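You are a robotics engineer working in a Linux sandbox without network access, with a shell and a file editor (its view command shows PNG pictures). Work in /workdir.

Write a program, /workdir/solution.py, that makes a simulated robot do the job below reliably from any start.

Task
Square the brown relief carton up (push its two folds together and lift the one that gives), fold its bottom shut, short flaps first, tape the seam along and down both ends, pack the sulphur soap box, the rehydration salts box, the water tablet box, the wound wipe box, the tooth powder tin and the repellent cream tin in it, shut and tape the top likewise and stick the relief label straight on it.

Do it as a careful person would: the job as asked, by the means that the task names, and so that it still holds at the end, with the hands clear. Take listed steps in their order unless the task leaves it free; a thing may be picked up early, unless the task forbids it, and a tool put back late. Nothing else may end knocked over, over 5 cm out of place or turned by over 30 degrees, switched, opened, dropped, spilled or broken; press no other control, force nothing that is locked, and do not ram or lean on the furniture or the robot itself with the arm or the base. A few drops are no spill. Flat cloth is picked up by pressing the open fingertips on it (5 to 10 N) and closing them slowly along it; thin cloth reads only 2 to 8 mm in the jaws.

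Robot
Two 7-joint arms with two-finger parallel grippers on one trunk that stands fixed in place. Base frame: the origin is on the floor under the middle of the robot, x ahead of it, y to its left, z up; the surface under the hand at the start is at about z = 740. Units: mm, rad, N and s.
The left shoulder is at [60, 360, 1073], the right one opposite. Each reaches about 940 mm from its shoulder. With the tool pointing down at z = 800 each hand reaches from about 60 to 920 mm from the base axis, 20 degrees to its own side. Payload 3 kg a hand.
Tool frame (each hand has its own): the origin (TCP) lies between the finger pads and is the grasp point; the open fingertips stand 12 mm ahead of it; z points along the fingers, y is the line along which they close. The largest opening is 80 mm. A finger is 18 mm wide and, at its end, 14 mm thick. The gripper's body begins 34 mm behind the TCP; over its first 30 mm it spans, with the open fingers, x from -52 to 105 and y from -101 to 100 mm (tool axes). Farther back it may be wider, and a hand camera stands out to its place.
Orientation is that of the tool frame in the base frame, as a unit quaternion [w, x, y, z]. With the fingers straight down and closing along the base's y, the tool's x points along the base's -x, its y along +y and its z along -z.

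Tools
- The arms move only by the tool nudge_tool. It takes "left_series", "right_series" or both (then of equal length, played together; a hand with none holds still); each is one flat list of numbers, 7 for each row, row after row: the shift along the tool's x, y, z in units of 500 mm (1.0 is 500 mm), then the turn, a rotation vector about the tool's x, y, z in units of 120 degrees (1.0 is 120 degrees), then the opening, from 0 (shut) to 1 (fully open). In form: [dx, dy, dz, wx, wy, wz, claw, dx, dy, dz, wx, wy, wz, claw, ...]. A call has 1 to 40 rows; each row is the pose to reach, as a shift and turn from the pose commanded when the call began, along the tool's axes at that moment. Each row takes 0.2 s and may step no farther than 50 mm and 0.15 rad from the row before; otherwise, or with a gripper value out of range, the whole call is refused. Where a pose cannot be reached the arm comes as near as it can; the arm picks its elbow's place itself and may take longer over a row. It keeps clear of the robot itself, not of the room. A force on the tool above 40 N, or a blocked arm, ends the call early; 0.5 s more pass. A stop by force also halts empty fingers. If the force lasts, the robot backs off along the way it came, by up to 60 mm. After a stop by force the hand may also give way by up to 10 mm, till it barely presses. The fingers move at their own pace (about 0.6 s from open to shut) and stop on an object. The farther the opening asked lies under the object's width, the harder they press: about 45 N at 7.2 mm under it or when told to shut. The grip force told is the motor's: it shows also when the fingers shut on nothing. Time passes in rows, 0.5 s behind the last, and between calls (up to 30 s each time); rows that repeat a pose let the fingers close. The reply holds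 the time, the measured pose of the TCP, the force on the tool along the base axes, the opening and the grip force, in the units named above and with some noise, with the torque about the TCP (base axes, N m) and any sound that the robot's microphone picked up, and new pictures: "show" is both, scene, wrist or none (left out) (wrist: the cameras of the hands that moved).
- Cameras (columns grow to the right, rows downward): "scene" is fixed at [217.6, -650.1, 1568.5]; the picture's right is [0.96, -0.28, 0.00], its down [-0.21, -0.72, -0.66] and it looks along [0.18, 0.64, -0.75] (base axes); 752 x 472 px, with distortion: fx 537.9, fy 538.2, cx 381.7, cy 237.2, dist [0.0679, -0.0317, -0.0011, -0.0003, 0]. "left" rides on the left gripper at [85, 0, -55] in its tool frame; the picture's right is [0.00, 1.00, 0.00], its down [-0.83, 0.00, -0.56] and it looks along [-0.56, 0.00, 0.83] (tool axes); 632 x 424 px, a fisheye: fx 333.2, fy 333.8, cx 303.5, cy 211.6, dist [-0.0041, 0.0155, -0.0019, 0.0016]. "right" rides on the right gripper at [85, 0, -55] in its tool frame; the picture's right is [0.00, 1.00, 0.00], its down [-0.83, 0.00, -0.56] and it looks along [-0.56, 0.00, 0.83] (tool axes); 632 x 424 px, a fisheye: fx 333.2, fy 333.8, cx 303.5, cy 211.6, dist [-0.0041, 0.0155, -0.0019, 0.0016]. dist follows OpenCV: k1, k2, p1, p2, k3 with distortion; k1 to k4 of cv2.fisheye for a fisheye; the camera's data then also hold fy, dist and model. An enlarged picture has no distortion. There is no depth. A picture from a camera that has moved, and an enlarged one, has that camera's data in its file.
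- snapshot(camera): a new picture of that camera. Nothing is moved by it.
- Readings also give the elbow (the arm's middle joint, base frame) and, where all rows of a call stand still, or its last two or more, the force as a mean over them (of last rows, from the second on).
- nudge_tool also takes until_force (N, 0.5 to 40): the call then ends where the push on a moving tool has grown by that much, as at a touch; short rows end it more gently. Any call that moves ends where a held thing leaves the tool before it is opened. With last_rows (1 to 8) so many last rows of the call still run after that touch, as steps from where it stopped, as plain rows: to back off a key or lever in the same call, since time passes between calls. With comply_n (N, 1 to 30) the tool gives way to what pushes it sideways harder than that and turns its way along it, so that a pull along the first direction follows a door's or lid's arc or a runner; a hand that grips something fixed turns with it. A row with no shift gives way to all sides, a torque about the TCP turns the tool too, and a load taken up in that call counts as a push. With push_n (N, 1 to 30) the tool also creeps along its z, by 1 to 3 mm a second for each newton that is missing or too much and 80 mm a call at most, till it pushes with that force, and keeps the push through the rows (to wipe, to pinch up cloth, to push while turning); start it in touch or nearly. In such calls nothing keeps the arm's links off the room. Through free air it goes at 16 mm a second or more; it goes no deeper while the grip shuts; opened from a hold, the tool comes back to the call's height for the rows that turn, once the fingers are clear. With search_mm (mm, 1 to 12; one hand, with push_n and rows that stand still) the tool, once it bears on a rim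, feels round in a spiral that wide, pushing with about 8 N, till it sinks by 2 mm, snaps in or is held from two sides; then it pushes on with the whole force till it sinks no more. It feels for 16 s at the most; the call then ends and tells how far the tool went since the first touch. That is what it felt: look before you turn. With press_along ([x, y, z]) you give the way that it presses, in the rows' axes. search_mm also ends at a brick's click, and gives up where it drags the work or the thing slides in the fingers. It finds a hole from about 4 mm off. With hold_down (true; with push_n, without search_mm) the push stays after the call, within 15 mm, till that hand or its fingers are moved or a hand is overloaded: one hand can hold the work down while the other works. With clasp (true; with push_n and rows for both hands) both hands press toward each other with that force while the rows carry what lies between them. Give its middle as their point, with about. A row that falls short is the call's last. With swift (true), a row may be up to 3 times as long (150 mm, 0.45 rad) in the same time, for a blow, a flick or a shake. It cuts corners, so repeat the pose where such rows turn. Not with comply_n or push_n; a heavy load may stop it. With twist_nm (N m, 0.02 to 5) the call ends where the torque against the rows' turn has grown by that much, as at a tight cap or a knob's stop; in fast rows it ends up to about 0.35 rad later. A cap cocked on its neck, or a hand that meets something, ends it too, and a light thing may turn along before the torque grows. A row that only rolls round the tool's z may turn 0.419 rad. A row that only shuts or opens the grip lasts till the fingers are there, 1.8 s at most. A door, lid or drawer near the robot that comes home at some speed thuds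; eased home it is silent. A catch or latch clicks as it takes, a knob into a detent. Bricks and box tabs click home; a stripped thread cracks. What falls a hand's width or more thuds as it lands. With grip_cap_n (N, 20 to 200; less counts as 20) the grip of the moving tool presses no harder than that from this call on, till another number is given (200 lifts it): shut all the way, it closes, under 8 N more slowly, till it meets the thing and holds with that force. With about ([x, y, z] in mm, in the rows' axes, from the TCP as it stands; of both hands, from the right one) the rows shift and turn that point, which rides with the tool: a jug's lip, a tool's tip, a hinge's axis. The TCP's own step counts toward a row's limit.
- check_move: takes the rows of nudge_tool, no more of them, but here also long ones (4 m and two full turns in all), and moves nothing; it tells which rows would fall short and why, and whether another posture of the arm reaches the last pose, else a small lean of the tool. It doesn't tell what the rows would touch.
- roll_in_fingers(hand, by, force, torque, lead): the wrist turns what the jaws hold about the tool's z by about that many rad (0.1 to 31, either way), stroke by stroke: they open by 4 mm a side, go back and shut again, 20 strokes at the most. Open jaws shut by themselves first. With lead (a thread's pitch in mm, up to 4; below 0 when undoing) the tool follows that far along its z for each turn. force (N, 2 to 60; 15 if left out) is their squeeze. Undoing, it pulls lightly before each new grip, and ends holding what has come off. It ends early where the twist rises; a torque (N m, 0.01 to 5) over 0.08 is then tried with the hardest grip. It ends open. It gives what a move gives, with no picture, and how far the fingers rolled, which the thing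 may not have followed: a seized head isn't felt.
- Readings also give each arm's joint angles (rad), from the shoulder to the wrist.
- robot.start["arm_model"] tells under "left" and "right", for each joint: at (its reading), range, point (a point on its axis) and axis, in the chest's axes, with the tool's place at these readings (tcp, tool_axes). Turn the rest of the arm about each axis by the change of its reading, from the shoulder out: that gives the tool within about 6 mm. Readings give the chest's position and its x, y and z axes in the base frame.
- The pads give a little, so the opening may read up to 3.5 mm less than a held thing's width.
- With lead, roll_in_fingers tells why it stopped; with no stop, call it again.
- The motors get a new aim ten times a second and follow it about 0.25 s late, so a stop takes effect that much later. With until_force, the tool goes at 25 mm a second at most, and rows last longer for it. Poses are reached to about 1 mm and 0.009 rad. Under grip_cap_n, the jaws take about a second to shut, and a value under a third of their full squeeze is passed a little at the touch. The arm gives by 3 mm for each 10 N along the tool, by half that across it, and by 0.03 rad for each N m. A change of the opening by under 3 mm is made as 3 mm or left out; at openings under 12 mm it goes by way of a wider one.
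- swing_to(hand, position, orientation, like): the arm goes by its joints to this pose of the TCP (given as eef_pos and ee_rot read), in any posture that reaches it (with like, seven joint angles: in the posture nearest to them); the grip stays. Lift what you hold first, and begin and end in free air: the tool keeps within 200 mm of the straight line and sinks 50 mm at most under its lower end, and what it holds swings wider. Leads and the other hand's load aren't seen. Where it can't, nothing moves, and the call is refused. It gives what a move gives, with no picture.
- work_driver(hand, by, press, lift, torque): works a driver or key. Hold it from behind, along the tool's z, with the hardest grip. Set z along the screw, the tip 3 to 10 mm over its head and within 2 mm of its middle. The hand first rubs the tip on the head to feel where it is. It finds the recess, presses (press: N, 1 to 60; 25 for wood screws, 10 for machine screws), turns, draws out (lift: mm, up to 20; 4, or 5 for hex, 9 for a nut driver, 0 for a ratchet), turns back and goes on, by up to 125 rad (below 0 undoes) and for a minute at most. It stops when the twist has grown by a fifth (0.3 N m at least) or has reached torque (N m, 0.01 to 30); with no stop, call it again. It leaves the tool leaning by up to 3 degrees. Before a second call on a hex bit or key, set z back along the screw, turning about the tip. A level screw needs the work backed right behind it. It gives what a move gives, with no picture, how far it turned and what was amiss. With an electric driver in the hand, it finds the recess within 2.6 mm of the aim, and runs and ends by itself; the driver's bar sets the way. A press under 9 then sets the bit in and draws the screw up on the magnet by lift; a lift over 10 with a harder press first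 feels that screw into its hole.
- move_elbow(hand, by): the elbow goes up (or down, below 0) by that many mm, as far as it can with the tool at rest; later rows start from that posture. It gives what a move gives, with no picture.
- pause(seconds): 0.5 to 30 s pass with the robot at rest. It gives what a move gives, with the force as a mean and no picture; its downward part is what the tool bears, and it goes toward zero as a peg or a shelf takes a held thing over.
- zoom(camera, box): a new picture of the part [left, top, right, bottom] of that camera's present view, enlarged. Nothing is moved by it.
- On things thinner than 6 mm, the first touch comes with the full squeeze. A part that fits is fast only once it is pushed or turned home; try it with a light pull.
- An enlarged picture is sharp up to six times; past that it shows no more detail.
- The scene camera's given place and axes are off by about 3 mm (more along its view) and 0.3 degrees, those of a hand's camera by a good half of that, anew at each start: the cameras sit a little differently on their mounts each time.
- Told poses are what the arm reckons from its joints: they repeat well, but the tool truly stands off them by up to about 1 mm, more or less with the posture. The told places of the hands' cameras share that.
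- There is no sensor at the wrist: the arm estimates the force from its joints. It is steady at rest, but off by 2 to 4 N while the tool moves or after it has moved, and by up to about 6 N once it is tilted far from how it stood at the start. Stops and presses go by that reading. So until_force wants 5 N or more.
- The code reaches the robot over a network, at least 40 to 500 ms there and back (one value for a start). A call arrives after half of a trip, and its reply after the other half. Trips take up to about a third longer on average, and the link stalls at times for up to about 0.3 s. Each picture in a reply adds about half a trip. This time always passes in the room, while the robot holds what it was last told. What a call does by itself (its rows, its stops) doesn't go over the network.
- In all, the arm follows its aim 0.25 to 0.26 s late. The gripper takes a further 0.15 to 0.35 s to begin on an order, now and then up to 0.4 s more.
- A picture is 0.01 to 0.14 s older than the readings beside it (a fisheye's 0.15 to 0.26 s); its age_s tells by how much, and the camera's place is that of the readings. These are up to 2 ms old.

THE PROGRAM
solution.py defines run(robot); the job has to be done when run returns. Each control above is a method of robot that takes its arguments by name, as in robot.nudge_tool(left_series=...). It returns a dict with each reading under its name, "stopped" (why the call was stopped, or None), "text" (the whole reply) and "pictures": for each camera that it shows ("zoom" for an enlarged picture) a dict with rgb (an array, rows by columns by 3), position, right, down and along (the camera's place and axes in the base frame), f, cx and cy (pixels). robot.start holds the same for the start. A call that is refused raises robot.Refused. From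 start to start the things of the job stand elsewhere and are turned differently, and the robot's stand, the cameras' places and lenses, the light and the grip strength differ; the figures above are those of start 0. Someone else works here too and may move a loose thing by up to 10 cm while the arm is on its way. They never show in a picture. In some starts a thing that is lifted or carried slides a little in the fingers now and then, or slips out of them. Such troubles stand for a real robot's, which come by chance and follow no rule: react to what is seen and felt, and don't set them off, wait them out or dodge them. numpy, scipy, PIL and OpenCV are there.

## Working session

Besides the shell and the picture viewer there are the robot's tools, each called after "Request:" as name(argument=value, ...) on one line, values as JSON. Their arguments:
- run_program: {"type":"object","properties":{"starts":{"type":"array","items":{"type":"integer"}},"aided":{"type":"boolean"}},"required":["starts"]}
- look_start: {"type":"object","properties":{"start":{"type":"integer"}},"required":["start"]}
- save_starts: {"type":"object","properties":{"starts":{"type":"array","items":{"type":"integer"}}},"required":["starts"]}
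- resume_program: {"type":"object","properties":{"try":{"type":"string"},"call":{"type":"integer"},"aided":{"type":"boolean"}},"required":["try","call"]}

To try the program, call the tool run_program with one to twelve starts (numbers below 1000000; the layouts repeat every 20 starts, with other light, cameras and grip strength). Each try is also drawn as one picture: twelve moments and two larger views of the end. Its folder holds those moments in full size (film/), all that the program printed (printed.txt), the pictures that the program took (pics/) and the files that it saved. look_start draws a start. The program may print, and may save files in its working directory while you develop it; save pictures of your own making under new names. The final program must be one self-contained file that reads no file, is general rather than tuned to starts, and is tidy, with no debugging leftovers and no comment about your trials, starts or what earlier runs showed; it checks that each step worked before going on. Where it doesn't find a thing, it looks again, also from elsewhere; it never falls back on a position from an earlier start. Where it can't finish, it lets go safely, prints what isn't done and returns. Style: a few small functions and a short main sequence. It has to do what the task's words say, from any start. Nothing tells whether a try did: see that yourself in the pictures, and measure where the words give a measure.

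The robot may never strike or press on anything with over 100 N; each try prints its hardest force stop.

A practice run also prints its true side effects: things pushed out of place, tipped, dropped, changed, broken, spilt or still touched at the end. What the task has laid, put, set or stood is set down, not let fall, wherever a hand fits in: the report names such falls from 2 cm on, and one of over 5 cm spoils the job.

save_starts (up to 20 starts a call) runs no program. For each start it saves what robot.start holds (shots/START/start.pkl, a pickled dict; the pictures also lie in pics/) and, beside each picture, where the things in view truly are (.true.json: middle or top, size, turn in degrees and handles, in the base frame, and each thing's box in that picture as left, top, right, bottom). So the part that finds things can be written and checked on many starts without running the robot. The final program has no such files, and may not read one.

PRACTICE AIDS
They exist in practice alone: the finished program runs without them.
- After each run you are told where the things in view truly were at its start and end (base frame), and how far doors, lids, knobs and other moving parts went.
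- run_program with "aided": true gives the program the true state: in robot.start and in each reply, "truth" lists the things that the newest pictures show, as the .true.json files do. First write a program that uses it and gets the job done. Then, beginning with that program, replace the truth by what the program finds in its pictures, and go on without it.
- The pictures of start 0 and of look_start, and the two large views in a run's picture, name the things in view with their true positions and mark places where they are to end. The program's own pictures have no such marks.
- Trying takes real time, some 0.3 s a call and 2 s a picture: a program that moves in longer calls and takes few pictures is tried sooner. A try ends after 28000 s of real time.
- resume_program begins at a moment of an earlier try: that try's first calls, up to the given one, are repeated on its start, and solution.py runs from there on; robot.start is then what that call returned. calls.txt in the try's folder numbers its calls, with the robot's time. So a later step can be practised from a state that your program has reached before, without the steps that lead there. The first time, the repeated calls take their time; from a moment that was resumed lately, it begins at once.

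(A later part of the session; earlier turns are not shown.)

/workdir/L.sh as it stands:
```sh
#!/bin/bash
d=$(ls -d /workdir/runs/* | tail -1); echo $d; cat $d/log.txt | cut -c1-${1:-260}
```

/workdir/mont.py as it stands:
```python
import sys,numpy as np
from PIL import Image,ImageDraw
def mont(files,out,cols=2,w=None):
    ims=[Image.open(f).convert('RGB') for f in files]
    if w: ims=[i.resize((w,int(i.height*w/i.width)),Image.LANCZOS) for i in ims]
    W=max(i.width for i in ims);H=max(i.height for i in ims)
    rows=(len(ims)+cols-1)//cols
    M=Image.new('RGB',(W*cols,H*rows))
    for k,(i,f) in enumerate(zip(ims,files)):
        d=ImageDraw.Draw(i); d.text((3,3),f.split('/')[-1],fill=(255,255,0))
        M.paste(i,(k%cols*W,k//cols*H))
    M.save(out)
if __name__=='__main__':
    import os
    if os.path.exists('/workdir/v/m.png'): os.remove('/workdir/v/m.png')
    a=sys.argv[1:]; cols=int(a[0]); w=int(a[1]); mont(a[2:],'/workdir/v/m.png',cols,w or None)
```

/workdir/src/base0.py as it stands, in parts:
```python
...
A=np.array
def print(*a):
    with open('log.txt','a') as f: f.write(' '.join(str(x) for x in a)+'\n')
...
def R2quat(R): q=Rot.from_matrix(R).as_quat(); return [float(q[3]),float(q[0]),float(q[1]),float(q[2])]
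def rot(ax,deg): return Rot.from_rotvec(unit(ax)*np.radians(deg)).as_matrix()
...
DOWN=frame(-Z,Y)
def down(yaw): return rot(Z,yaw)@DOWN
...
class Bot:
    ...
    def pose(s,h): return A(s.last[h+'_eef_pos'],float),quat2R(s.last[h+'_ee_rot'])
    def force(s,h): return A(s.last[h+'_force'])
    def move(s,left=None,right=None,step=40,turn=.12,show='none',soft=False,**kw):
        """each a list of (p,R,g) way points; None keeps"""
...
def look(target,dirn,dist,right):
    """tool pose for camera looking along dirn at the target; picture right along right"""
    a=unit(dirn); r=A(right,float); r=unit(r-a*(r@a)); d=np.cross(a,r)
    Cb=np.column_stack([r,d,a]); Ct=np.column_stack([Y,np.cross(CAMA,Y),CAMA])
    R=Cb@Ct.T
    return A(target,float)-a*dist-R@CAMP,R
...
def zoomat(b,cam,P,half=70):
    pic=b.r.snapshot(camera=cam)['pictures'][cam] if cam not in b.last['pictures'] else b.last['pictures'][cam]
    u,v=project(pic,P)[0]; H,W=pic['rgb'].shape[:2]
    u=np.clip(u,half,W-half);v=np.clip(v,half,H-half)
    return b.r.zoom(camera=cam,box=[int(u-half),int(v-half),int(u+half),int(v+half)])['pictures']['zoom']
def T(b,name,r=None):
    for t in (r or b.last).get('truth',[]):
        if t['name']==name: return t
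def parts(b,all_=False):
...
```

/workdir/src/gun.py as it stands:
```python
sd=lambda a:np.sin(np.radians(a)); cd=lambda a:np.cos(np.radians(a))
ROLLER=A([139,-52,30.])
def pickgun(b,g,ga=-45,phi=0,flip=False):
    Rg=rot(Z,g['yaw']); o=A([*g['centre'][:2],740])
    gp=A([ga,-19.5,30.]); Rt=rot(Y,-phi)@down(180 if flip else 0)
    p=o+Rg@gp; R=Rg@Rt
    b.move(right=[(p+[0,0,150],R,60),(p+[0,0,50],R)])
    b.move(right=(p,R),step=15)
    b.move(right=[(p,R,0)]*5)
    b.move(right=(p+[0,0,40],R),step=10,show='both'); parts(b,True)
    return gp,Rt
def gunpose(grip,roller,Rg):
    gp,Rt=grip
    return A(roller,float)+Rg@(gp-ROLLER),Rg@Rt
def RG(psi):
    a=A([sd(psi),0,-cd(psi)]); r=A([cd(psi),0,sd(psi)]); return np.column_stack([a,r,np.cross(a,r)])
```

Request:
resume_program(try="029_start8", call=87, aided=true)

```text
start 8: the program ran to its end; ended at 499 s after 12 calls; force stops 0; side effects: relief carton back bottom is still touched; relief carton front bottom is still touched; relief gun is still touched; picture: runs/030_start8/film.png
truly, at the start (base frame, mm): brown relief carton middle [403.0, -235.0, 742.0], turned -90.0 degrees; sulphur soap box middle [279.0, -74.0, 754.0], turned 87.0 degrees; brown relief carton inside top [363.0, -235.0, 838.0], turned -90.0 degrees; rehydration salts box middle [400.0, 62.0, 756.0], turned -102.0 degrees; water tablet box middle [271.0, 114.0, 752.0], turned 140.0 degrees; wound wipe box middle [604.0, 161.0, 755.0], turned -171.0 degrees; tooth powder tin middle [418.0, 173.0, 757.0], turned -168.0 degrees; repellent cream tin middle [504.0, 170.0, 754.0], turned 111.0 degrees; relief label middle [516.0, -34.0, 815.0], turned -90.0 degrees; carton leaflet middle [757.0, -330.0, 873.0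], turned -90.0 degrees; label feeder middle [544.0, -34.0, 777.0], turned -90.0 degrees; brown relief carton back top flap middle [497.0, -425.0, 752.0], turned to 0.0 degrees (shut 90.0, open 0.0); brown relief carton left top flap middle [493.0, -220.0, 749.0], turned to 0.0 degrees (shut 90.0, open 0.0); brown relief carton right top flap middle [493.0, -440.0, 745.0], turned to -0.0 degrees (shut 90.0, open 0.0); brown relief carton front top flap middle [497.0, -235.0, 742.0], turned to 0.0 degrees (shut 90.0, open 0.0); brown relief carton back wall middle [403.0, -425.0, 752.0], turned to 178.0 degrees (shut 90.0, open 0.0)
truly, at the end (base frame, mm): brown relief carton middle [434.0, -175.0, 881.0], turned -170.0 degrees; sulphur soap box middle [279.0, -74.0, 754.0], turned 87.0 degrees; brown relief carton inside top [450.0, -270.0, 921.0], turned -170.0 degrees; rehydration salts box middle [400.0, 62.0, 756.0], turned -102.0 degrees; water tablet box middle [271.0, 114.0, 752.0], turned 140.0 degrees; wound wipe box middle [604.0, 161.0, 755.0], turned -171.0 degrees; tooth powder tin middle [418.0, 173.0, 757.0], turned -168.0 degrees; repellent cream tin middle [504.0, 170.0, 754.0], turned 111.0 degrees; relief label middle [516.0, -34.0, 815.0], turned -90.0 degrees; brown relief carton right bottom flap middle [388.0, -280.0, 923.0], turned to 90.1 degrees (shut 90.0, open 0.0); brown relief carton right wall middle [341.0, -289.0, 881.0], turned to 90.5 degrees (shut 90.0, open 0.0); red tape gun middle [561.0, -249.0, 1068.0], turned -171.0 degrees; brown relief carton front bottom flap middle [442.0, -222.0, 927.0], turned to 90.2 degrees (shut 90.0, open 0.0); brown relief carton back bottom flap middle [460.0, -318.0, 927.0], turned to 90.2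 degrees (shut 90.0, open 0.0); brown relief carton back wall middle [468.0, -366.0, 881.0], turned to 89.5 degrees (shut 90.0, open 0.0); brown relief carton left bottom flap middle [514.0, -260.0, 923.0], turned to 90.0 degrees (shut 90.0, open 0.0)
truly, parts that move: brown relief carton back top flap turns from 90 (shut) to 0 (open) degrees: 0 at the start, 0 to 0 on the way, 0 at the end; brown relief carton left top flap turns from 90 (shut) to 0 (open) degrees: 0 at the start, 0 to 0 on the way, 0 at the end; brown relief carton right top flap turns from 90 (shut) to 0 (open) degrees: -0 at the start, -0 to -0 on the way, -0 at the end; brown relief carton front top flap turns from 90 (shut) to 0 (open) degrees: 0 at the start, 0 to 0 on the way, 0 at the end; brown relief carton back wall turns from 90 (shut) to 0 (open) degrees: 178 at the start, 89.5 to 178 on the way, 89.5 at the end; brown relief carton right bottom flap turns from 90 (shut) to 0 (open) degrees: 89.7 at the start, 89.7 to 90.1 on the way, 90.1 at the end; brown relief carton right wall turns from 90 (shut) to 0 (open) degrees: 90.5 at the start, 90.5 to 90.5 on the way, 90.5 at the end; brown relief carton front bottom flap turns from 90 (shut) to 0 (open) degrees: 88 at the start, 88 to 90.2 on the way, 90.2 at the end
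```

```bash
cd /workdir; ./L.sh 200; python3 mont.py 2 600 $(ls runs/030*/pics/*{scene,zoom}.png | tail -2)
```

```text
/workdir/runs/030_start8
[486] r [643, -236, 1105] e[0, 0, 1] 0.01 F[3, 1, 1] w22.6 g29.5 
   TEXT ['heard: rip']
      117 6 -15 F [3.3 0.4 1.3] M [-0.08 -0.13  0.02]
[487] r [641, -237, 1110] e[-1, -1, -1] 0.02 F[1, 0, -2] w22.0 g30.0 
      116 12 -15 F [ 1.2  0.2 -1.9] M [-0.07  0.1   0.12]
[488] r [638, -238, 1115] e[0, -1, 0] 0.02 F[1, 1, -3] w22.0 g30.2 
      112 16 -15 F [ 1.2  1.  -2.6] M [-0.02  0.13  0.25]
[489] r [632, -238, 1116] e[0, -1, 1] 0.02 F[1, 1, -1] w22.0 g29.5 
      106 17 -15 F [ 0.8  0.8 -0.8] M [-0.18  0.03  0.24]
[491] r [626, -240, 1116] e[0, -1, 0] 0.02 F[0, 0, -1] w22.0 g29.5 
      100 17 -15 F [ 0.6  0.4 -0.6] M [-0.18  0.12  0.24]
[492] r [625, -240, 1114] e[-1, -1, 1] 0.02 F[1, 0, -1] w22.0 g29.9 
      100 15 -15 F [ 1.   0.1 -1.1] M [-0.08  0.14  0.28]
[493] r [616, -242, 1115] e[-1, -1, 1] 0.02 F[1, 1, -1] w22.0 g29.9 
      90 15 -15 F [ 0.9  0.6 -1.3] M [-0.13  0.19  0.31]
[494] r [606, -243, 1115] e[0, 0, 1] 0.02 F[1, 1, -2] w22.0 g29.7 
      80 15 -15 F [ 0.9  0.9 -1.5] M [-0.2   0.27  0.25]
[496] r [586, -247, 1115] e[-1, -1, 1] 0.02 F[1, 1, -2] w22.0 g29.9 
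      60 15 -15 F [ 0.8  1.  -1.6] M [-0.05  0.17  0.05]
[498] r [557, -252, 1115] e[-1, -1, 1] 0.02 F[1, 0, -2] w22.0 g30.1 
      30 15 -15 F [ 1.1 -0.1 -1.8] M [0.03 0.35 0.14]
   T C [434.0, -175.0, 881.0] yaw -170.0 tilt 90 | fbf 90 | kbf 90 | kw 90 | lbf 90 | rbf 90 | red tape gun [561.0, -249.0, 1068.0] -171.0 90 [307.0, 125.0, 58.0] | relief label [516.0, -34.0, 815.0] 
```

View /workdir/v/m.png

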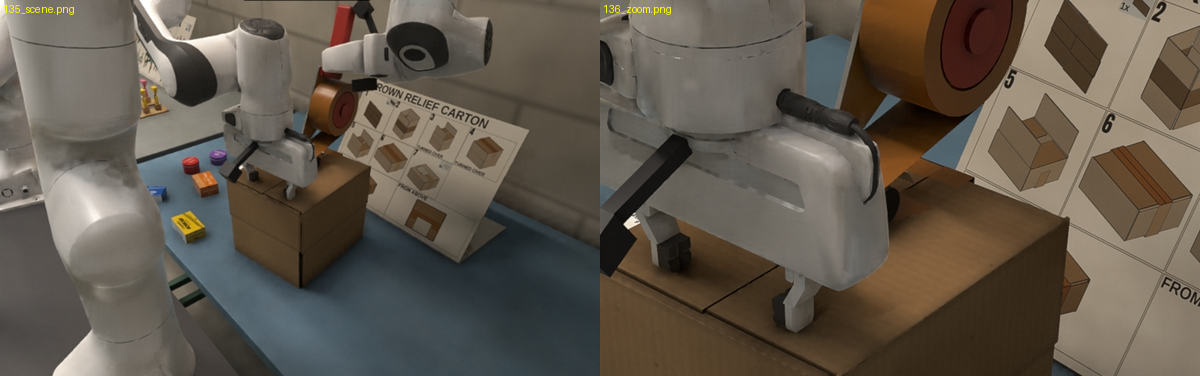

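```bash
cd /workdir; cat > src/e1.py <<'EOF'
def J(b): print('   q',b.last['left_joint angles'],b.last['right_joint angles'])
def main(b):
    o=A([450,-270,929.5]); Rc=rot(Z,10); C=lambda *v:o+Rc@A(v,float)
    grip=(A([-45,-19.5,30.]),rot(Y,-18)@DOWN)
    G=lambda x,z,psi,y=0:gunpose(grip,C(x,y,z),Rc@RG(psi))
    def st(x,z,psi=-15,**kw):
        b.move(right=G(x,z,psi),step=4,**kw); print('     ',x,z,psi,'F',(Rc.T@b.force('right')).round(1),'M',(Rc.T@A(b.last['right_torque'])).round(2))
    for x,z in((106,13),(106,11),(106,9),(100,9),(90,9),(80,9),(60,9),(60,6),(50,6)): st(x,z)
    st(30,6,show='scene'); parts(b,True)
    b.last['pictures']={}; zoomat(b,'scene',C(70,0,0),50)
EOF
cat src/base0.py src/gun.py src/e1.py > solution.py
```

```text
(no output)
```

Request:
resume_program(try="030_start8", call=91, aided=true)

```text
start 8: the program ran to its end; ended at 503 s after 12 calls; force stops 0; side effects: relief carton back bottom is still touched; relief carton front bottom is still touched; relief gun is still touched; picture: runs/031_start8/film.png
truly, at the start (base frame, mm): brown relief carton middle [403.0, -235.0, 742.0], turned -90.0 degrees; sulphur soap box middle [279.0, -74.0, 754.0], turned 87.0 degrees; brown relief carton inside top [363.0, -235.0, 838.0], turned -90.0 degrees; rehydration salts box middle [400.0, 62.0, 756.0], turned -102.0 degrees; water tablet box middle [271.0, 114.0, 752.0], turned 140.0 degrees; wound wipe box middle [604.0, 161.0, 755.0], turned -171.0 degrees; tooth powder tin middle [418.0, 173.0, 757.0], turned -168.0 degrees; repellent cream tin middle [504.0, 170.0, 754.0], turned 111.0 degrees; relief label middle [516.0, -34.0, 815.0], turned -90.0 degrees; carton leaflet middle [757.0, -330.0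, 873.0], turned -90.0 degrees; label feeder middle [544.0, -34.0, 777.0], turned -90.0 degrees; brown relief carton back top flap middle [497.0, -425.0, 752.0], turned to 0.0 degrees (shut 90.0, open 0.0); brown relief carton left top flap middle [493.0, -220.0, 749.0], turned to 0.0 degrees (shut 90.0, open 0.0); brown relief carton right top flap middle [493.0, -440.0, 745.0], turned to -0.0 degrees (shut 90.0, open 0.0); brown relief carton front top flap middle [497.0, -235.0, 742.0], turned to 0.0 degrees (shut 90.0, open 0.0); brown relief carton back wall middle [403.0, -425.0, 752.0], turned to 178.0 degrees (shut 90.0, open 0.0)
truly, at the end (base frame, mm): brown relief carton middle [434.0, -175.0, 881.0], turned -170.0 degrees; sulphur soap box middle [279.0, -74.0, 754.0], turned 87.0 degrees; brown relief carton inside top [450.0, -270.0, 921.0], turned -170.0 degrees; rehydration salts box middle [400.0, 62.0, 756.0], turned -102.0 degrees; water tablet box middle [271.0, 114.0, 752.0], turned 140.0 degrees; wound wipe box middle [604.0, 161.0, 755.0], turned -171.0 degrees; tooth powder tin middle [418.0, 173.0, 757.0], turned -168.0 degrees; repellent cream tin middle [504.0, 170.0, 754.0], turned 111.0 degrees; relief label middle [516.0, -34.0, 815.0], turned -90.0 degrees; brown relief carton right bottom flap middle [388.0, -280.0, 923.0], turned to 90.1 degrees (shut 90.0, open 0.0); brown relief carton right wall middle [341.0, -289.0, 881.0], turned to 90.5 degrees (shut 90.0, open 0.0); red tape gun middle [560.0, -248.0, 1060.0], turned -171.0 degrees; brown relief carton front bottom flap middle [442.0, -222.0, 927.0], turned to 90.3 degrees (shut 90.0, open 0.0); brown relief carton back bottom flap middle [460.0, -318.0, 927.0], turned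 to 90.3 degrees (shut 90.0, open 0.0); brown relief carton back wall middle [468.0, -365.0, 881.0], turned to 89.5 degrees (shut 90.0, open 0.0); brown relief carton left bottom flap middle [514.0, -260.0, 923.0], turned to 90.1 degrees (shut 90.0, open 0.0)
truly, parts that move: brown relief carton back top flap turns from 90 (shut) to 0 (open) degrees: 0 at the start, 0 to 0 on the way, 0 at the end; brown relief carton left top flap turns from 90 (shut) to 0 (open) degrees: 0 at the start, 0 to 0 on the way, 0 at the end; brown relief carton right top flap turns from 90 (shut) to 0 (open) degrees: -0 at the start, -0 to -0 on the way, -0 at the end; brown relief carton front top flap turns from 90 (shut) to 0 (open) degrees: 0 at the start, 0 to 0 on the way, 0 at the end; brown relief carton back wall turns from 90 (shut) to 0 (open) degrees: 178 at the start, 89.5 to 178 on the way, 89.5 at the end; brown relief carton right bottom flap turns from 90 (shut) to 0 (open) degrees: 89.7 at the start, 89.7 to 90.1 on the way, 90.1 at the end; brown relief carton right wall turns from 90 (shut) to 0 (open) degrees: 90.5 at the start, 90.5 to 90.5 on the way, 90.5 at the end; brown relief carton front bottom flap turns from 90 (shut) to 0 (open) degrees: 88 at the start, 88 to 90.3 on the way, 90.3 at the end
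```

```bash
cd /workdir; ./L.sh 200; python3 mont.py 2 600 $(ls runs/030*/pics/*zoom.png runs/031*/pics/*zoom.png| tail -2)
```

```text
/workdir/runs/031_start8
[491] r [632, -238, 1112] e[-1, 0, 0] 0.00 F[0, 1, 0] w22.0 g30.7 
      106 13 -15 F [0.2 0.6 0.3] M [-0.22  0.18  0.21]
[492] r [632, -238, 1111] e[0, 0, 1] 0.01 F[1, 0, 4] w22.0 g29.7 
      106 11 -15 F [ 0.6 -0.   3.9] M [-0.19  0.41  0.22]
[492] r [632, -237, 1110] e[0, 0, 3] 0.01 F[1, 0, 7] w22.0 g30.1 
      106 9 -15 F [1.3 0.2 7. ] M [-0.18  0.62  0.28]
[494] r [626, -239, 1110] e[0, 0, 2] 0.02 F[2, 2, 8] w22.0 g29.8 
      100 9 -15 F [2.2 1.4 7.5] M [0.04 0.74 0.27]
[495] r [616, -240, 1110] e[-1, 0, 2] 0.01 F[2, 2, 7] w22.0 g30.4 
   TEXT ['heard: rip']
      90 9 -15 F [2.7 1.3 7. ] M [0.05 0.81 0.18]
[496] r [606, -242, 1110] e[0, 0, 2] 0.01 F[2, 1, 6] w22.0 g30.5 
      80 9 -15 F [2.2 0.8 5.9] M [-0.04  0.65  0.07]
[498] r [587, -246, 1109] e[0, 0, 2] 0.02 F[2, 1, 9] w22.0 g29.7 
   TEXT ['heard: rip']
      60 9 -15 F [2.5 0.7 8.6] M [-0.09  0.9   0.15]
[499] r [587, -246, 1108] e[0, 0, 3] 0.02 F[3, 0, 12] w22.0 g30.0 
   TEXT ['heard: rip']
      60 6 -15 F [ 2.8  0.  12.4] M [-0.14  1.12  0.15]
[500] r [577, -248, 1108] e[0, 0, 3] 0.02 F[3, 1, 12] w22.0 g29.7 
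      50 6 -15 F [ 3.2  0.3 12. ] M [-0.03  1.    0.16]
[502] r [557, -251, 1108] e[0, 0, 3] 0.02 F[1, 1, 11] w22.0 g30.3 
   TEXT ['heard: rip']
      30 6 -15 F [ 1.   1.1 11.2] M [0.04 0.95 0.05]
   T C [434.0, -175.0, 881.0] yaw -170.0 tilt 90 | fbf 90 | kbf 90 | kw 90 | lbf 90 | rbf 90 | red tape gun [560.0, -248.0, 1060.0] -171.0 90 [307.0, 125.0, 58.0] | relief label [516.0, -34.0, 815.0] 
```

View /workdir/v/m.png

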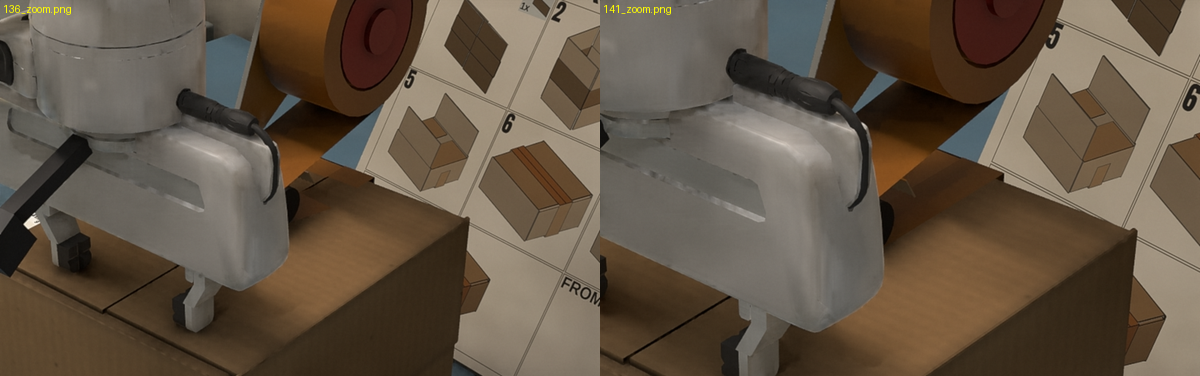

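```bash
cd /workdir; cat > src/e1.py <<'EOF'
def J(b): print('   q',b.last['left_joint angles'],b.last['right_joint angles'])
def main(b):
    o=A([450,-270,929.5]); Rc=rot(Z,10); C=lambda *v:o+Rc@A(v,float)
    grip=(A([-45,-19.5,30.]),rot(Y,-18)@DOWN)
    G=lambda x,z,psi,y=0:gunpose(grip,C(x,y,z),Rc@RG(psi))
    b.cmd['right']=G(30,6,-15)[:2]
    def st(x,z,psi=-15,step=4,**kw):
        b.move(right=G(x,z,psi),step=step,**kw); print('     ',x,z,psi,'F',(Rc.T@b.force('right')).round(1),'M',(Rc.T@A(b.last['right_torque'])).round(2))
    st(10,9)
    b.move(left=[(C(-85,0,50),Rc@down(0),80),(C(-85,200,90),None)],show='both'); parts(b,True)
    b.move(left=look(C(90,0,0),Rc@A([-.3,-1,-.8]),260,-X),show='wrist'); zoomat(b,'left',C(90,0,0),70)
    st(-50,9,5,8); st(-90,9,30,8,show='scene'); J(b); parts(b,True)
    b.move(left=[(C(90,200,90),Rc@down(-180),80),(C(90,0,50),None)])
    b.move(left=(C(90,0,5),None),step=6,show='both'); J(b); parts(b,True)
    st(-105,9,45,8,show='scene'); J(b)
EOF
cat src/base0.py src/gun.py src/e1.py > solution.py
```

```text
(no output)
```

Request:
resume_program(try="031_start8", call=101, aided=true)

```text
start 8: the program crashed; ended at 524 s after 8 calls; force stops 0; side effects: relief gun is still touched; picture: runs/032_start8/film.png
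truly, at the start (base frame, mm): brown relief carton middle [403.0, -235.0, 742.0], turned -90.0 degrees; sulphur soap box middle [279.0, -74.0, 754.0], turned 87.0 degrees; brown relief carton inside top [363.0, -235.0, 838.0], turned -90.0 degrees; rehydration salts box middle [400.0, 62.0, 756.0], turned -102.0 degrees; water tablet box middle [271.0, 114.0, 752.0], turned 140.0 degrees; wound wipe box middle [604.0, 161.0, 755.0], turned -171.0 degrees; tooth powder tin middle [418.0, 173.0, 757.0], turned -168.0 degrees; repellent cream tin middle [504.0, 170.0, 754.0], turned 111.0 degrees; relief label middle [516.0, -34.0, 815.0], turned -90.0 degrees; carton leaflet middle [757.0, -330.0, 873.0], turned -90.0 degrees; label feeder middle [544.0, -34.0, 777.0], turned -90.0 degrees; brown relief carton back top flap middle [497.0, -425.0, 752.0], turned to 0.0 degrees (shut 90.0, open 0.0); brown relief carton left top flap middle [493.0, -220.0, 749.0], turned to 0.0 degrees (shut 90.0, open 0.0); brown relief carton right top flap middle [493.0, -440.0, 745.0], turned to -0.0 degrees (shut 90.0, open 0.0); brown relief carton front top flap middle [497.0, -235.0, 742.0], turned to 0.0 degrees (shut 90.0, open 0.0); brown relief carton back wall middle [403.0, -425.0, 752.0], turned to 178.0 degrees (shut 90.0, open 0.0)
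truly, at the end (base frame, mm): brown relief carton middle [434.0, -174.0, 881.0], turned -170.0 degrees; sulphur soap box middle [279.0, -74.0, 754.0], turned 87.0 degrees; brown relief carton inside top [450.0, -270.0, 921.0], turned -170.0 degrees; rehydration salts box middle [400.0, 62.0, 756.0], turned -102.0 degrees; water tablet box middle [271.0, 114.0, 752.0], turned 140.0 degrees; tooth powder tin middle [418.0, 173.0, 757.0], turned -168.0 degrees; red tape gun middle [335.0, -288.0, 1087.0], turned 10.0 degrees; brown relief carton front bottom flap middle [442.0, -222.0, 927.0], turned to 90.3 degrees (shut 90.0, open 0.0); brown relief carton left bottom flap middle [514.0, -259.0, 923.0], turned to 90.1 degrees (shut 90.0, open 0.0); brown relief carton right bottom flap middle [388.0, -280.0, 923.0], turned to 90.2 degrees (shut 90.0, open 0.0); brown relief carton left wall middle [561.0, -251.0, 881.0], turned to 90.5 degrees (shut 90.0, open 0.0); brown relief carton right wall middle [341.0, -288.0, 881.0], turned to 90.5 degrees (shut 90.0, open 0.0); brown relief carton back bottom flap middle [460.0, -317.0, 927.0], turned to 90.2 degrees (shut 90.0, open 0.0); brown relief carton front top flap middle [434.0, -175.0, 788.0], turned to 1.1 degrees (shut 90.0, open 0.0); brown relief carton left top flap middle [561.0, -251.0, 792.0], turned to -0.0 degrees (shut 90.0, open 0.0); brown relief carton back wall middle [468.0, -365.0, 881.0], turned to 89.5 degrees (shut 90.0, open 0.0)
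truly, parts that move: brown relief carton back top flap turns from 90 (shut) to 0 (open) degrees: 0 at the start, 0 to 0 on the way, 0 at the end; brown relief carton left top flap turns from 90 (shut) to 0 (open) degrees: 0 at the start, 0 to 0 on the way, -0 at the end; brown relief carton right top flap turns from 90 (shut) to 0 (open) degrees: -0 at the start, -0 to -0 on the way, -0 at the end; brown relief carton front top flap turns from 90 (shut) to 0 (open) degrees: 0 at the start, 0 to 1.1 on the way, 1.1 at the end; brown relief carton back wall turns from 90 (shut) to 0 (open) degrees: 178 at the start, 89.5 to 178 on the way, 89.5 at the end; brown relief carton right bottom flap turns from 90 (shut) to 0 (open) degrees: 90.1 at the start, 90.1 to 90.2 on the way, 90.2 at the end; brown relief carton right wall turns from 90 (shut) to 0 (open) degrees: 90.5 at the start, 90.5 to 90.5 on the way, 90.5 at the end; brown relief carton front bottom flap turns from 90 (shut) to 0 (open) degrees: 90.2 at the start, 90.2 to 90.3 on the way, 90.3 at the end
Traceback (most recent call last):
  File "solution.py", line 112, in run
    try: main(b)
         ~~~~^^^
  File "solution.py", line 145, in main
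    b.move(left=[(C(90,200,90),Rc@down(-180),80),(C(90,0,50),None)])
    ~~~~~~^^^^^^^^^^^^^^^^^^^^^^^^^^^^^^^^^^^^^^^^^^^^^^^^^^^^^^^^^^
  File "solution.py", line 57, in move
    s.last=s.r.nudge_tool(show=show if e==N else 'none',**args,**kw)
           ~~~~~~~~~~~~~~^^^^^^^^^^^^^^^^^^^^^^^^^^^^^^^^^^^^^^^^^^^
Refused: row 1 steps farther than a row can; nothing moved
```

```bash
cd /workdir; ./L.sh 200; python3 mont.py 2 640 $(ls runs/032*/pics/*zoom.png) $(ls runs/032*/pics/*left.png | tail -1) $(ls runs/032*/pics/*scene.png| tail -2)
```

```text
/workdir/runs/032_start8
[504] r [537, -254, 1108] e[0, 0, 1] 0.01 F[2, 0, 6] w22.0 g30.7 
   TEXT ['heard: rip']
      10 9 -15 F [2.1 0.1 6.3] M [0.02 0.58 0.11]
[506] l [331, -87, 1011] e[0, 1, -9] 0.00 F[0, -1, -1] 
   T C [434.0, -174.0, 881.0] yaw -170.0 tilt 90 | fbf 90 | kbf 90 | lbf 90 | lw 90 | rbf 90 | red tape gun [541.0, -252.0, 1061.0] -171.0 90 [307.0, 125.0, 58.0] | relief label [516.0, -34.0, 815.0] 
[510] l [554, -97, 991] e[0, 1, -9] 0.00 F[-2, -3, 1] 
[515] r [417, -276, 1128] e[0, 0, 3] 0.00 F[3, 0, 14] w22.0 g30.1 
   TEXT ['heard: rip, rip']
      -50 9 5 F [ 2.6  0.  13.7] M [-0.06  0.2   0.34]
[519] r [298, -296, 1114] e[0, 1, 0] 0.01 F[2, 1, 5] w22.3 g30.6 
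   TEXT ['heard: rip, rip']
      -90 9 30 F [1.9 0.7 5.1] M [-0.21 -0.15  0.22]
   q [-0.651, 1.592, 1.456, 2.112, 0.052, 0.183, 1.484] [-0.319, -0.787, -0.253, 2.904, 0.922, 1.751, 0.367]
   T C [434.0, -174.0, 881.0] yaw -170.0 tilt 90 | fbf 90 | ftf 1 | kbf 90 | kw 90 | lbf 90 | ltf -0 | lw 90 | rbf 90 | red tape gun [335.0, -288.0, 1087.0] 10.0 90 [307.0, 125.0, 58.0] | rw 90
[524] l [521, -70, 1004] e[12, -8, -13] 0.54 F[0, 0, -1] 
   TEXT ['left hand out of reach, approached as far as the arm can: row 13 (row 13: joint 6 at its end (1 is at the shoulder); short by 2.0 mm and 0.087 rad)']
```

View /workdir/v/m.png

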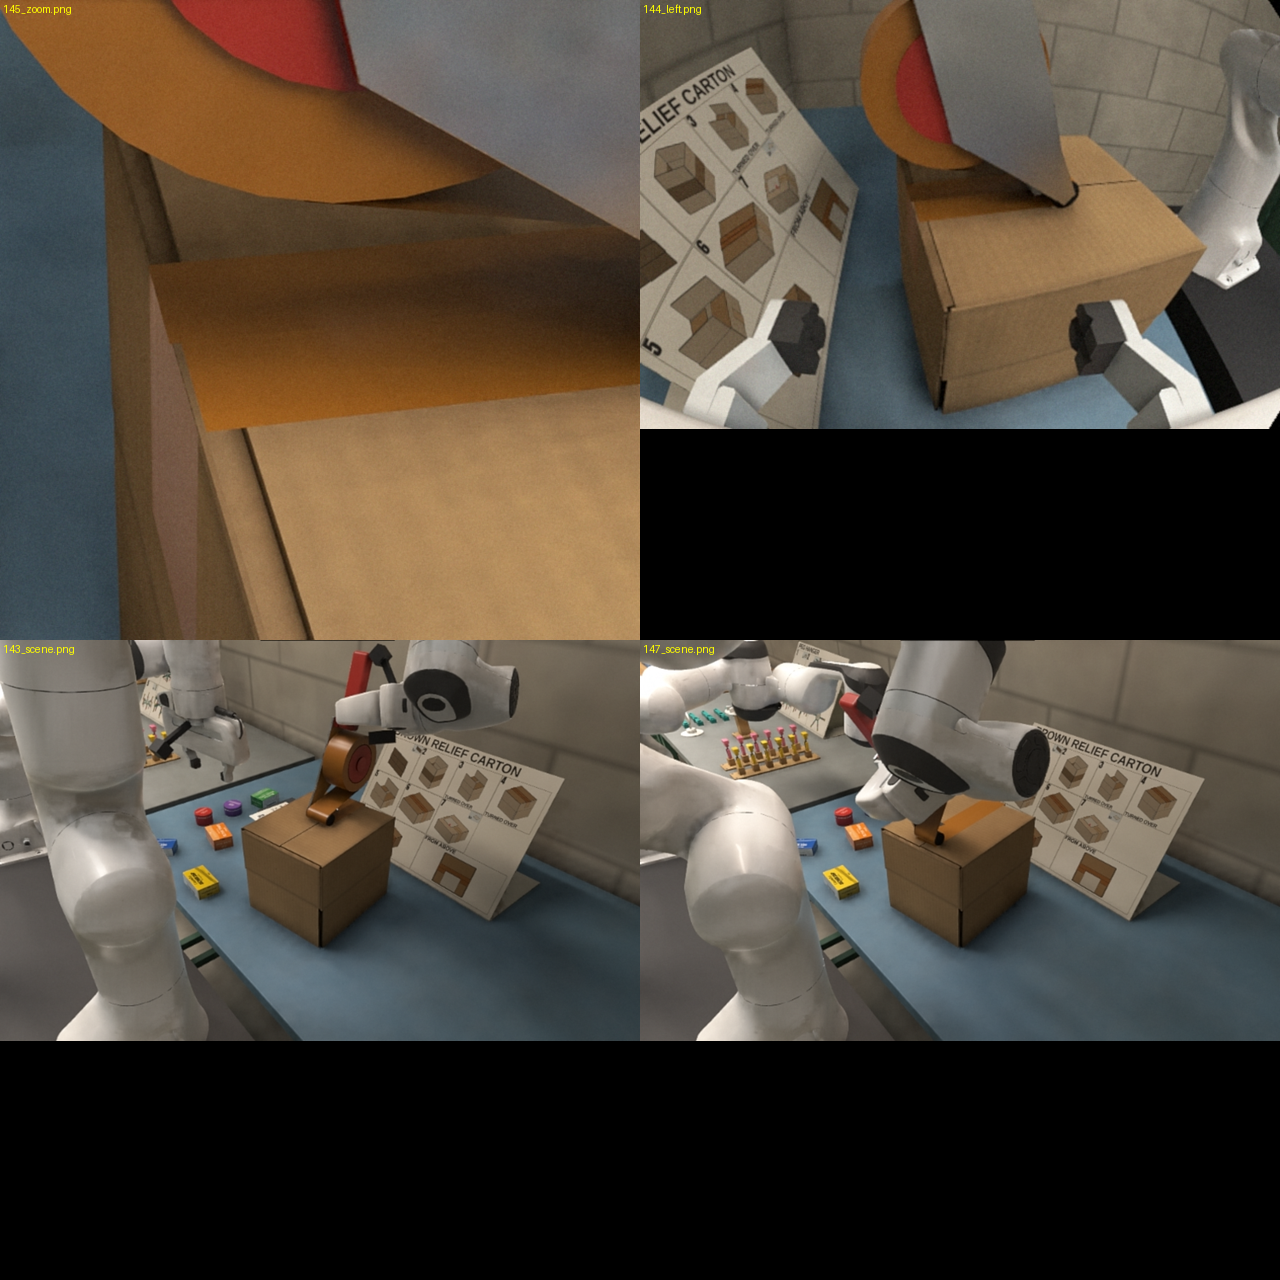

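```bash
cd /workdir; cat > src/e1.py <<'EOF'
def J(b): print('   q',b.last['left_joint angles'],b.last['right_joint angles'])
def swing(b,h,p,R,like=None):
    b.last=b.r.swing_to(hand=h,position=[float(v) for v in p],orientation=R2quat(R),**({'like':like} if like else {})); b.cmd[h]=b.pose(h); J(b)
def main(b):
    o=A([450,-270,929.5]); Rc=rot(Z,10); C=lambda *v:o+Rc@A(v,float)
    grip=(A([-45,-19.5,30.]),rot(Y,-18)@DOWN)
    G=lambda x,z,psi,y=0:gunpose(grip,C(x,y,z),Rc@RG(psi))
    b.cmd['right']=G(-90,9,30)[:2]
    def st(x,z,psi=-15,step=4,**kw):
        b.move(right=G(x,z,psi),step=step,**kw); print('     ',x,z,psi,'F',(Rc.T@b.force('right')).round(1),'M',(Rc.T@A(b.last['right_torque'])).round(2))
    swing(b,'left',C(85,150,90),Rc@down(0),[-.5,.5,-.2,1.8,0,1,0])
    b.move(left=(C(85,0,50),None,80))
    b.move(left=(C(85,0,4),None),step=6,show='both'); J(b); parts(b,True)
    st(-103,9,42,8); J(b)
    for x,z in ((-110,8),(-116,3),(-119,-4),(-120,-12),(-120,-25)): st(x,z,46)
    st(-120,-55,46,show='both'); J(b); parts(b,True)
    for psi in (40,35,30): st(-120,-55,psi,show='scene')
EOF
cat src/base0.py src/gun.py src/e1.py > solution.py
```

```text
(no output)
```

Request:
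resume_program(try="032_start8", call=107, aided=true)

```text
start 8: the program ran to its end; ended at 540 s after 13 calls; force stops 1, the hardest at 47 N; side effects: relief carton front bottom is still touched; relief gun is still touched; picture: runs/033_start8/film.png
truly, at the start (base frame, mm): brown relief carton middle [403.0, -235.0, 742.0], turned -90.0 degrees; sulphur soap box middle [279.0, -74.0, 754.0], turned 87.0 degrees; brown relief carton inside top [363.0, -235.0, 838.0], turned -90.0 degrees; rehydration salts box middle [400.0, 62.0, 756.0], turned -102.0 degrees; water tablet box middle [271.0, 114.0, 752.0], turned 140.0 degrees; wound wipe box middle [604.0, 161.0, 755.0], turned -171.0 degrees; tooth powder tin middle [418.0, 173.0, 757.0], turned -168.0 degrees; repellent cream tin middle [504.0, 170.0, 754.0], turned 111.0 degrees; relief label middle [516.0, -34.0, 815.0], turned -90.0 degrees; carton leaflet middle [757.0, -330.0, 873.0], turned -90.0 degrees; label feeder middle [544.0, -34.0, 777.0], turned -90.0 degrees; brown relief carton back top flap middle [497.0, -425.0, 752.0], turned to 0.0 degrees (shut 90.0, open 0.0); brown relief carton left top flap middle [493.0, -220.0, 749.0], turned to 0.0 degrees (shut 90.0, open 0.0); brown relief carton right top flap middle [493.0, -440.0, 745.0], turned to -0.0 degrees (shut 90.0, open 0.0); brown relief carton front top flap middle [497.0, -235.0, 742.0], turned to 0.0 degrees (shut 90.0, open 0.0); brown relief carton back wall middle [403.0, -425.0, 752.0], turned to 178.0 degrees (shut 90.0, open 0.0)
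truly, at the end (base frame, mm): brown relief carton middle [440.0, -181.0, 881.0], turned -173.0 degrees; sulphur soap box middle [279.0, -74.0, 754.0], turned 87.0 degrees; brown relief carton inside top [452.0, -277.0, 921.0], turned -173.0 degrees; rehydration salts box middle [400.0, 62.0, 756.0], turned -102.0 degrees; wound wipe box middle [604.0, 161.0, 755.0], turned -171.0 degrees; tooth powder tin middle [418.0, 173.0, 757.0], turned -168.0 degrees; repellent cream tin middle [504.0, 170.0, 754.0], turned 111.0 degrees; relief label middle [516.0, -34.0, 815.0], turned -90.0 degrees; brown relief carton left wall middle [564.0, -263.0, 881.0], turned to 90.5 degrees (shut 90.0, open 0.0); red tape gun middle [284.0, -299.0, 1072.0], turned 11.0 degrees; brown relief carton front bottom flap middle [446.0, -228.0, 927.0], turned to 90.3 degrees (shut 90.0, open 0.0); brown relief carton back bottom flap middle [460.0, -325.0, 927.0], turned to 90.3 degrees (shut 90.0, open 0.0); brown relief carton back wall middle [466.0, -373.0, 881.0], turned to 89.5 degrees (shut 90.0, open 0.0); brown relief carton right bottom flap middle [390.0, -284.0, 923.0], turned to 90.2 degrees (shut 90.0, open 0.0); brown relief carton back top flap middle [465.0, -371.0, 788.0], turned to 2.0 degrees (shut 90.0, open 0.0); brown relief carton right wall middle [342.0, -290.0, 881.0], turned to 90.5 degrees (shut 90.0, open 0.0)
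truly, parts that move: brown relief carton back top flap turns from 90 (shut) to 0 (open) degrees: 0 at the start, 0 to 2.4 on the way, 2 at the end; brown relief carton left top flap turns from 90 (shut) to 0 (open) degrees: 0 at the start, 0 to 0 on the way, 0 at the end; brown relief carton right top flap turns from 90 (shut) to 0 (open) degrees: -0 at the start, -0 to -0 on the way, -0 at the end; brown relief carton front top flap turns from 90 (shut) to 0 (open) degrees: 0 at the start, -0.3 to 0.1 on the way, 0.1 at the end; brown relief carton back wall turns from 90 (shut) to 0 (open) degrees: 178 at the start, 89.5 to 178 on the way, 89.5 at the end; brown relief carton right bottom flap turns from 90 (shut) to 0 (open) degrees: 90.1 at the start, 90.1 to 90.2 on the way, 90.2 at the end; brown relief carton right wall turns from 90 (shut) to 0 (open) degrees: 90.5 at the start, 90.5 to 90.5 on the way, 90.5 at the end; brown relief carton front bottom flap turns from 90 (shut) to 0 (open) degrees: 90.3 at the start, 90.2 to 90.3 on the way, 90.3 at the end
```

```bash
cd /workdir; tail -9 runs/032*/calls.txt; ./L.sh 200; python3 mont.py 2 640 $(ls runs/033*/pics/*left.png | tail -1) $(ls runs/033*/pics/*scene.png| tail -1)
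```

```text
100 500.2 s nudge_tool
101 502.0 s nudge_tool
102 504.0 s nudge_tool
103 506.1 s nudge_tool
104 510.5 s nudge_tool
105 510.8 s zoom
106 514.9 s nudge_tool
107 518.8 s nudge_tool
108 523.8 s nudge_tool
/workdir/runs/033_start8
   q [0.532, 0.36, 0.311, 1.738, -0.122, 1.065, 1.056] [-0.318, -0.787, -0.253, 2.904, 0.92, 1.751, 0.368]
[525] l [535, -255, 979] e[1, 0, 0] 0.00 F[0, -1, -2] 
[528] l [535, -256, 941] e[1, 0, 7] 0.00 F[-2, 0, 10] 
   q [0.764, 0.93, 0.265, 1.0, -0.225, 1.236, 1.173] [-0.319, -0.787, -0.253, 2.904, 0.92, 1.751, 0.368]
   T C [440.0, -181.0, 881.0] yaw -173.0 tilt 90 | fbf 90 | kbf 90 | kw 90 | lbf 90 | lw 90 | rbf 90 | red tape gun [335.0, -288.0, 1087.0] 10.0 90 [307.0, 125.0, 58.0] | relief label [516.0, -34.0, 8
[530] r [250, -305, 1096] e[-1, 0, 0] 0.02 F[2, 1, 5] w22.3 g30.0 
   TEXT ['heard: rip']
      -103 9 42 F [1.7 0.7 4.7] M [ 0.02 -0.32  0.26]
   q [0.766, 0.932, 0.265, 0.998, -0.225, 1.237, 1.173] [-0.559, -0.916, -0.25, 3.033, 0.843, 1.894, 0.106]
[532] r [236, -307, 1090] e[2, 1, 1] 0.01 F[2, 2, 7] w22.0 g30.2 
      -110 8 46 F [2.5 1.4 7.3] M [-0.13 -0.08  0.12]
[533] r [236, -307, 1090] e[8, 2, 6] 0.01 F[2, 2, 7] w22.0 g30.2 
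   TEXT ["right hand out of reach, approached as far as the arm can: row 1 (row 1: the arm would meet the robot's body; short by 4.0 mm and 0.0 rad)"]
      -116 3 46 F [2.7 1.6 6.8] M [-0.05 -0.09  0.18]
[534] r [236, -307, 1090] e[11, 3, 13] 0.01 F[2, 2, 7] w22.0 g30.1 
   TEXT ["right hand out of reach, approached as far as the arm can: row 1 (row 1: the arm would meet the robot's body; short by 4.0 mm and 0.0 rad)"]
      -119 -4 46 F [2.8 2.  6.8] M [-0.12 -0.09  0.11]
[535] r [236, -307, 1090] e[12, 3, 21] 0.01 F[2, 3, 7] w22.0 g30.3 
   TEXT ["right hand out of reach, approached as far as the arm can: row 1 (row 1: the arm would meet the robot's body; short by 3.0 mm and 0.0 rad)"]
      -120 -12 46 F [2.7 2.2 6.9] M [-0.13 -0.07  0.06]
[536] r [236, -307, 1090] e[12, 3, 34] 0.01 F[2, 2, 7] w22.0 g30.1 
   TEXT ["right hand out of reach, approached as far as the arm can: row 1 (row 1: the arm would meet the robot's body; short by 4.0 mm and 0.0 rad)"]
      -120 -25 46 F [2.6 1.6 6.9] M [-0.11 -0.09  0.13]
[536] r [236, -307, 1090] e[12, 3, 64] 0.01 F[2, 2, 7] w22.0 g30.0 
   TEXT ["right hand out of reach, approached as far as the arm can: row 1 (row 1: the arm would meet the robot's body; short by 4.0 mm and 0.0 rad)"]
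      -120 -55 46 F [2.7 1.3 6.9] M [-0.06 -0.11  0.17]
   q [0.766, 0.932, 0.265, 0.998, -0.225, 1.236, 1.173] [-0.991, -0.911, 0.094, 3.035, 0.883, 2.157, -0.164]
   T C [440.0, -181.0, 881.0] yaw -173.0 tilt 90 | fbf 90 | ftf -0 | kbf 90 | ktf 2 | kw 90 | lw 90 | rbf 90 | red tape gun [278.0, -298.0, 1073.0] 10.0 90 [307.0, 125.0, 58.0] | relief label [516.0, 
[538] r [236, -308, 1090] e[-4, -1, 53] 0.11 F[2, 0, 9] w22.0 g29.9 
   TEXT ["right hand out of reach, approached as far as the arm can: row 2 (row 2: the arm would meet the robot's body; short by 7.0 mm and 0.017 rad)", 'the right upper arm leant on something, up to 
      -120 -55 40 F [ 2.3 -0.7  9.2] M [ 0.03 -0.25  0.22]
[540] r [242, -309, 1088] e[-12, -5, 44] 0.20 F[1, 1, 9] w22.6 g30.4 in row 5 (right hand): the force on the tool passed its limit at 47 N (t
   TEXT ['the right upper arm leant on something, up to 17 N']
HALT stopped in row 5 (right hand): the force on the tool passed its limit at 47 N (the readings are from after the stop); the commanded pose is now the measured one
```

View /workdir/v/m.png

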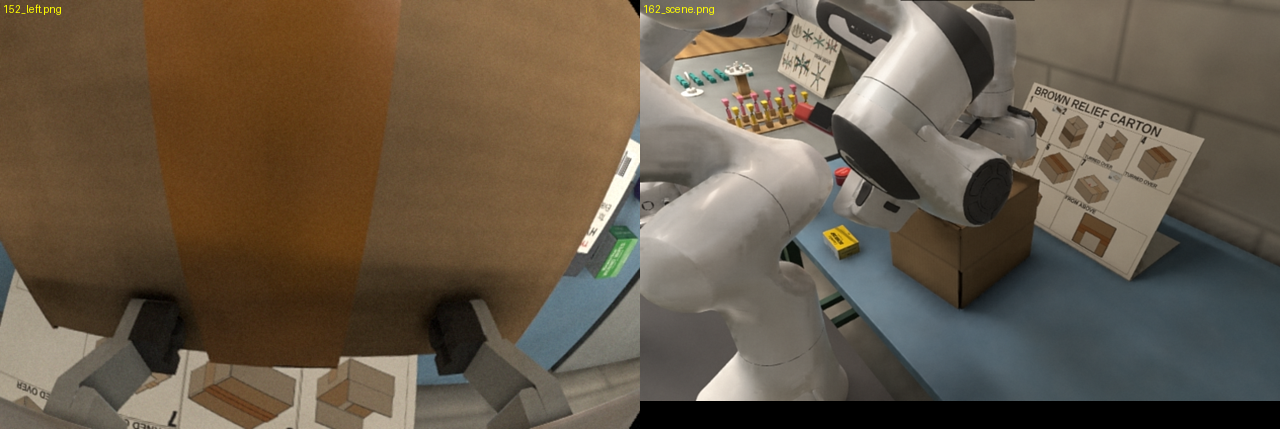

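```bash
cd /workdir; cat > lay.py <<'EOF'
import json,glob,pickle,numpy as np
L={}
for s in range(20):
    d={}
    fs=glob.glob(f'shots/{s}/pics/*.true.json')+glob.glob(f'runs/007_start{s}/pics/*.true.json')
    for f in fs:
        for t in json.load(open(f))['things']: d.setdefault(t['name'],t)
    L[s]=d
if __name__=='__main__':
  for s,d in L.items():
    f=lambda n:(f"{d[n]['centre'][0]:4.0f},{d[n]['centre'][1]:4.0f},{d[n]['yaw']:4.0f}" if n in d else '      -       ')
    g=lambda n:(f"{d[n]['centre'][0]:4.0f},{d[n]['centre'][1]:4.0f}" if n in d else '    -    ')
    print(f'{s:2d} C',f('brown relief carton'),'G',f('red tape gun'),'F',f('label feeder'),'L',f('carton leaflet'),'|',' '.join(g(n) for n in('sulphur soap box','rehydration salts box','water tablet box','wound wipe box','tooth powder tin','repellent cream tin')))
EOF
python3 lay.py; ls runs/007_start0 runs/007_start0/pics; sed -n '/^def main/,$p' runs/007_start0/solution.py
```

```text
 0 C  465, -46, -77 G       -        F  568, 159,-101 L       -        |  277, 136  439, 288  438, 141  310, 265  489, 393  588, 337
 1 C  435,-172, -69 G       -        F  481,  63, -82 L       -        |  281, 138  449, 249  356, 186  327,  39  361, 314  643, 242
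 2 C  474,-235, -77 G       -        F  683, -25, -92 L       -        |  457, 142  481,  11  581, 120  442, -72  666,  91  728, 169
 3 C  403, -85, -90 G       -        F  544, 116, -90 L  757,-180, -90 |  290, 134  424, 316  286, 251  397, 193  543, 265  629, 251
 4 C  419,-103, -78 G  579,-460, -22 F       -        L       -        |  507, 180  381, 215  541, 299  458,  77  673, 247  759, 245
 5 C  608, -55,-125 G       -        F       -        L       -        |  442, 136  575, 217  455, 317  585, 325  568, 133  714, 349
 6 C  471,-220, -70 G       -        F  666,   1,-103 L       -        |  389,  59  509,  73  388, 179  517, -34  718, 177  639, 122
 7 C  403, -85, -90 G       -        F  544, 116, -90 L  757,-180, -90 |  428, 329  383, 220  270, 140  401,  85  337, 305  646, 223
 8 C  403,-235, -90 G       -        F  544, -34, -90 L  757,-330, -90 |  279, -74  400,  62  271, 114  604, 161  418, 173  504, 170
 9 C  503,-135, -90 G       -        F  644,  66, -90 L  857,-230, -90 |  462, 265  531, 170  424, 130  452,  12  566, 250  664, 230
10 C  463,-234, -61 G       -        F  613,  16, -82 L       -        |  334, -41  566, 240  351, 184  458, 172  400,  43  672, 155
11 C  376,-173, -92 G       -        F  544,  66, -90 L  757,-230, -90 |  291,  48  373, 207  249, 248  373,  17  618, 247  496, 250
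12 C  436,-162,-105 G       -        F  536,  60, -88 L  772,-321,-101 |  505, 200  337, 177  254, 208  309,  56  648, 189  421, 210
13 C  499,-118, -80 G       -        F  656, 103, -81 L       -        |  387,  60  722, 307  386, 143  536,  74  534, 289  521, 176
14 C  543, -70, -82 G       -        F       -        L       -        |  427, 424  501, 317  416, 283  517, 197  652, 412  611, 332
15 C  530,-264, -79 G       -        F       -        L       -        |  396,-105  766, 114  514, 139  490, -62  489, 224  605, 232
16 C  644, -76, -95 G       -        F       -        L       -        |  534,  99  445, 315  413, 216  596, 334  714, 231  731, 310
17 C  387,-175, -90 G       -        F  544,  16, -90 L  757,-280, -90 |  297, 211  501, 220  307,  50  411, 142  292, 140  548, 134
18 C  528,-201, -65 G       -        F       -        L       -        |  488, 115  755, 233  507, 254  603,  31  610, 198  790, 125
19 C  601,-200,-100 G       -        F       -        L       -        |  514,  -3  614, -23  674, 210  609,  98  481,  86  803, 138
runs/007_start0:
calls.txt
film
film.png
log.txt
pics
printed.txt
solution.py
truth.json

runs/007_start0/pics:
000_left.json
000_left.png
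000_right.json
000_right.png
000_scene.json
000_scene.png
002_left.json
002_left.png
002_right.json
002_right.png
002_scene.json
002_scene.png
def main(b):
    tr={t['name']:t for t in b.r.start['truth']}
    b.move(left=([450,250,1100],DOWN),right=([450,-250,1100],DOWN))
    b.move(left=look([430,220,740],-Z,480,Y),right=look([430,-330,740],-Z,480,Y),show='both')
    tr.update({t['name']:t for t in b.last['truth']})
    json.dump(tr,open('truth.json','w'))
```

```bash
cd /workdir; cat > src/e1.py <<'EOF'
def main(b):
    tr={t['name']:t for t in b.r.start['truth']}
    b.move(left=([480,250,1100],DOWN),right=([480,-300,1100],DOWN))
    b.move(left=look([500,200,740],-Z,480,Y),right=look([500,-380,740],-Z,480,Y),show='both')
    tr.update({t['name']:t for t in b.last['truth']})
    json.dump(tr,open('truth.json','w'))
    for h in('left','right'): print(b.last[h+'_joint angles'])
EOF
cat src/base0.py src/e1.py > solution.py
sed -i "s|    L\[s\]=d|    for f in glob.glob(f'runs/0*_start{s}/truth.json'): d.update(json.load(open(f)))\n    L[s]=d|" lay.py
```

```text
(no output)
```

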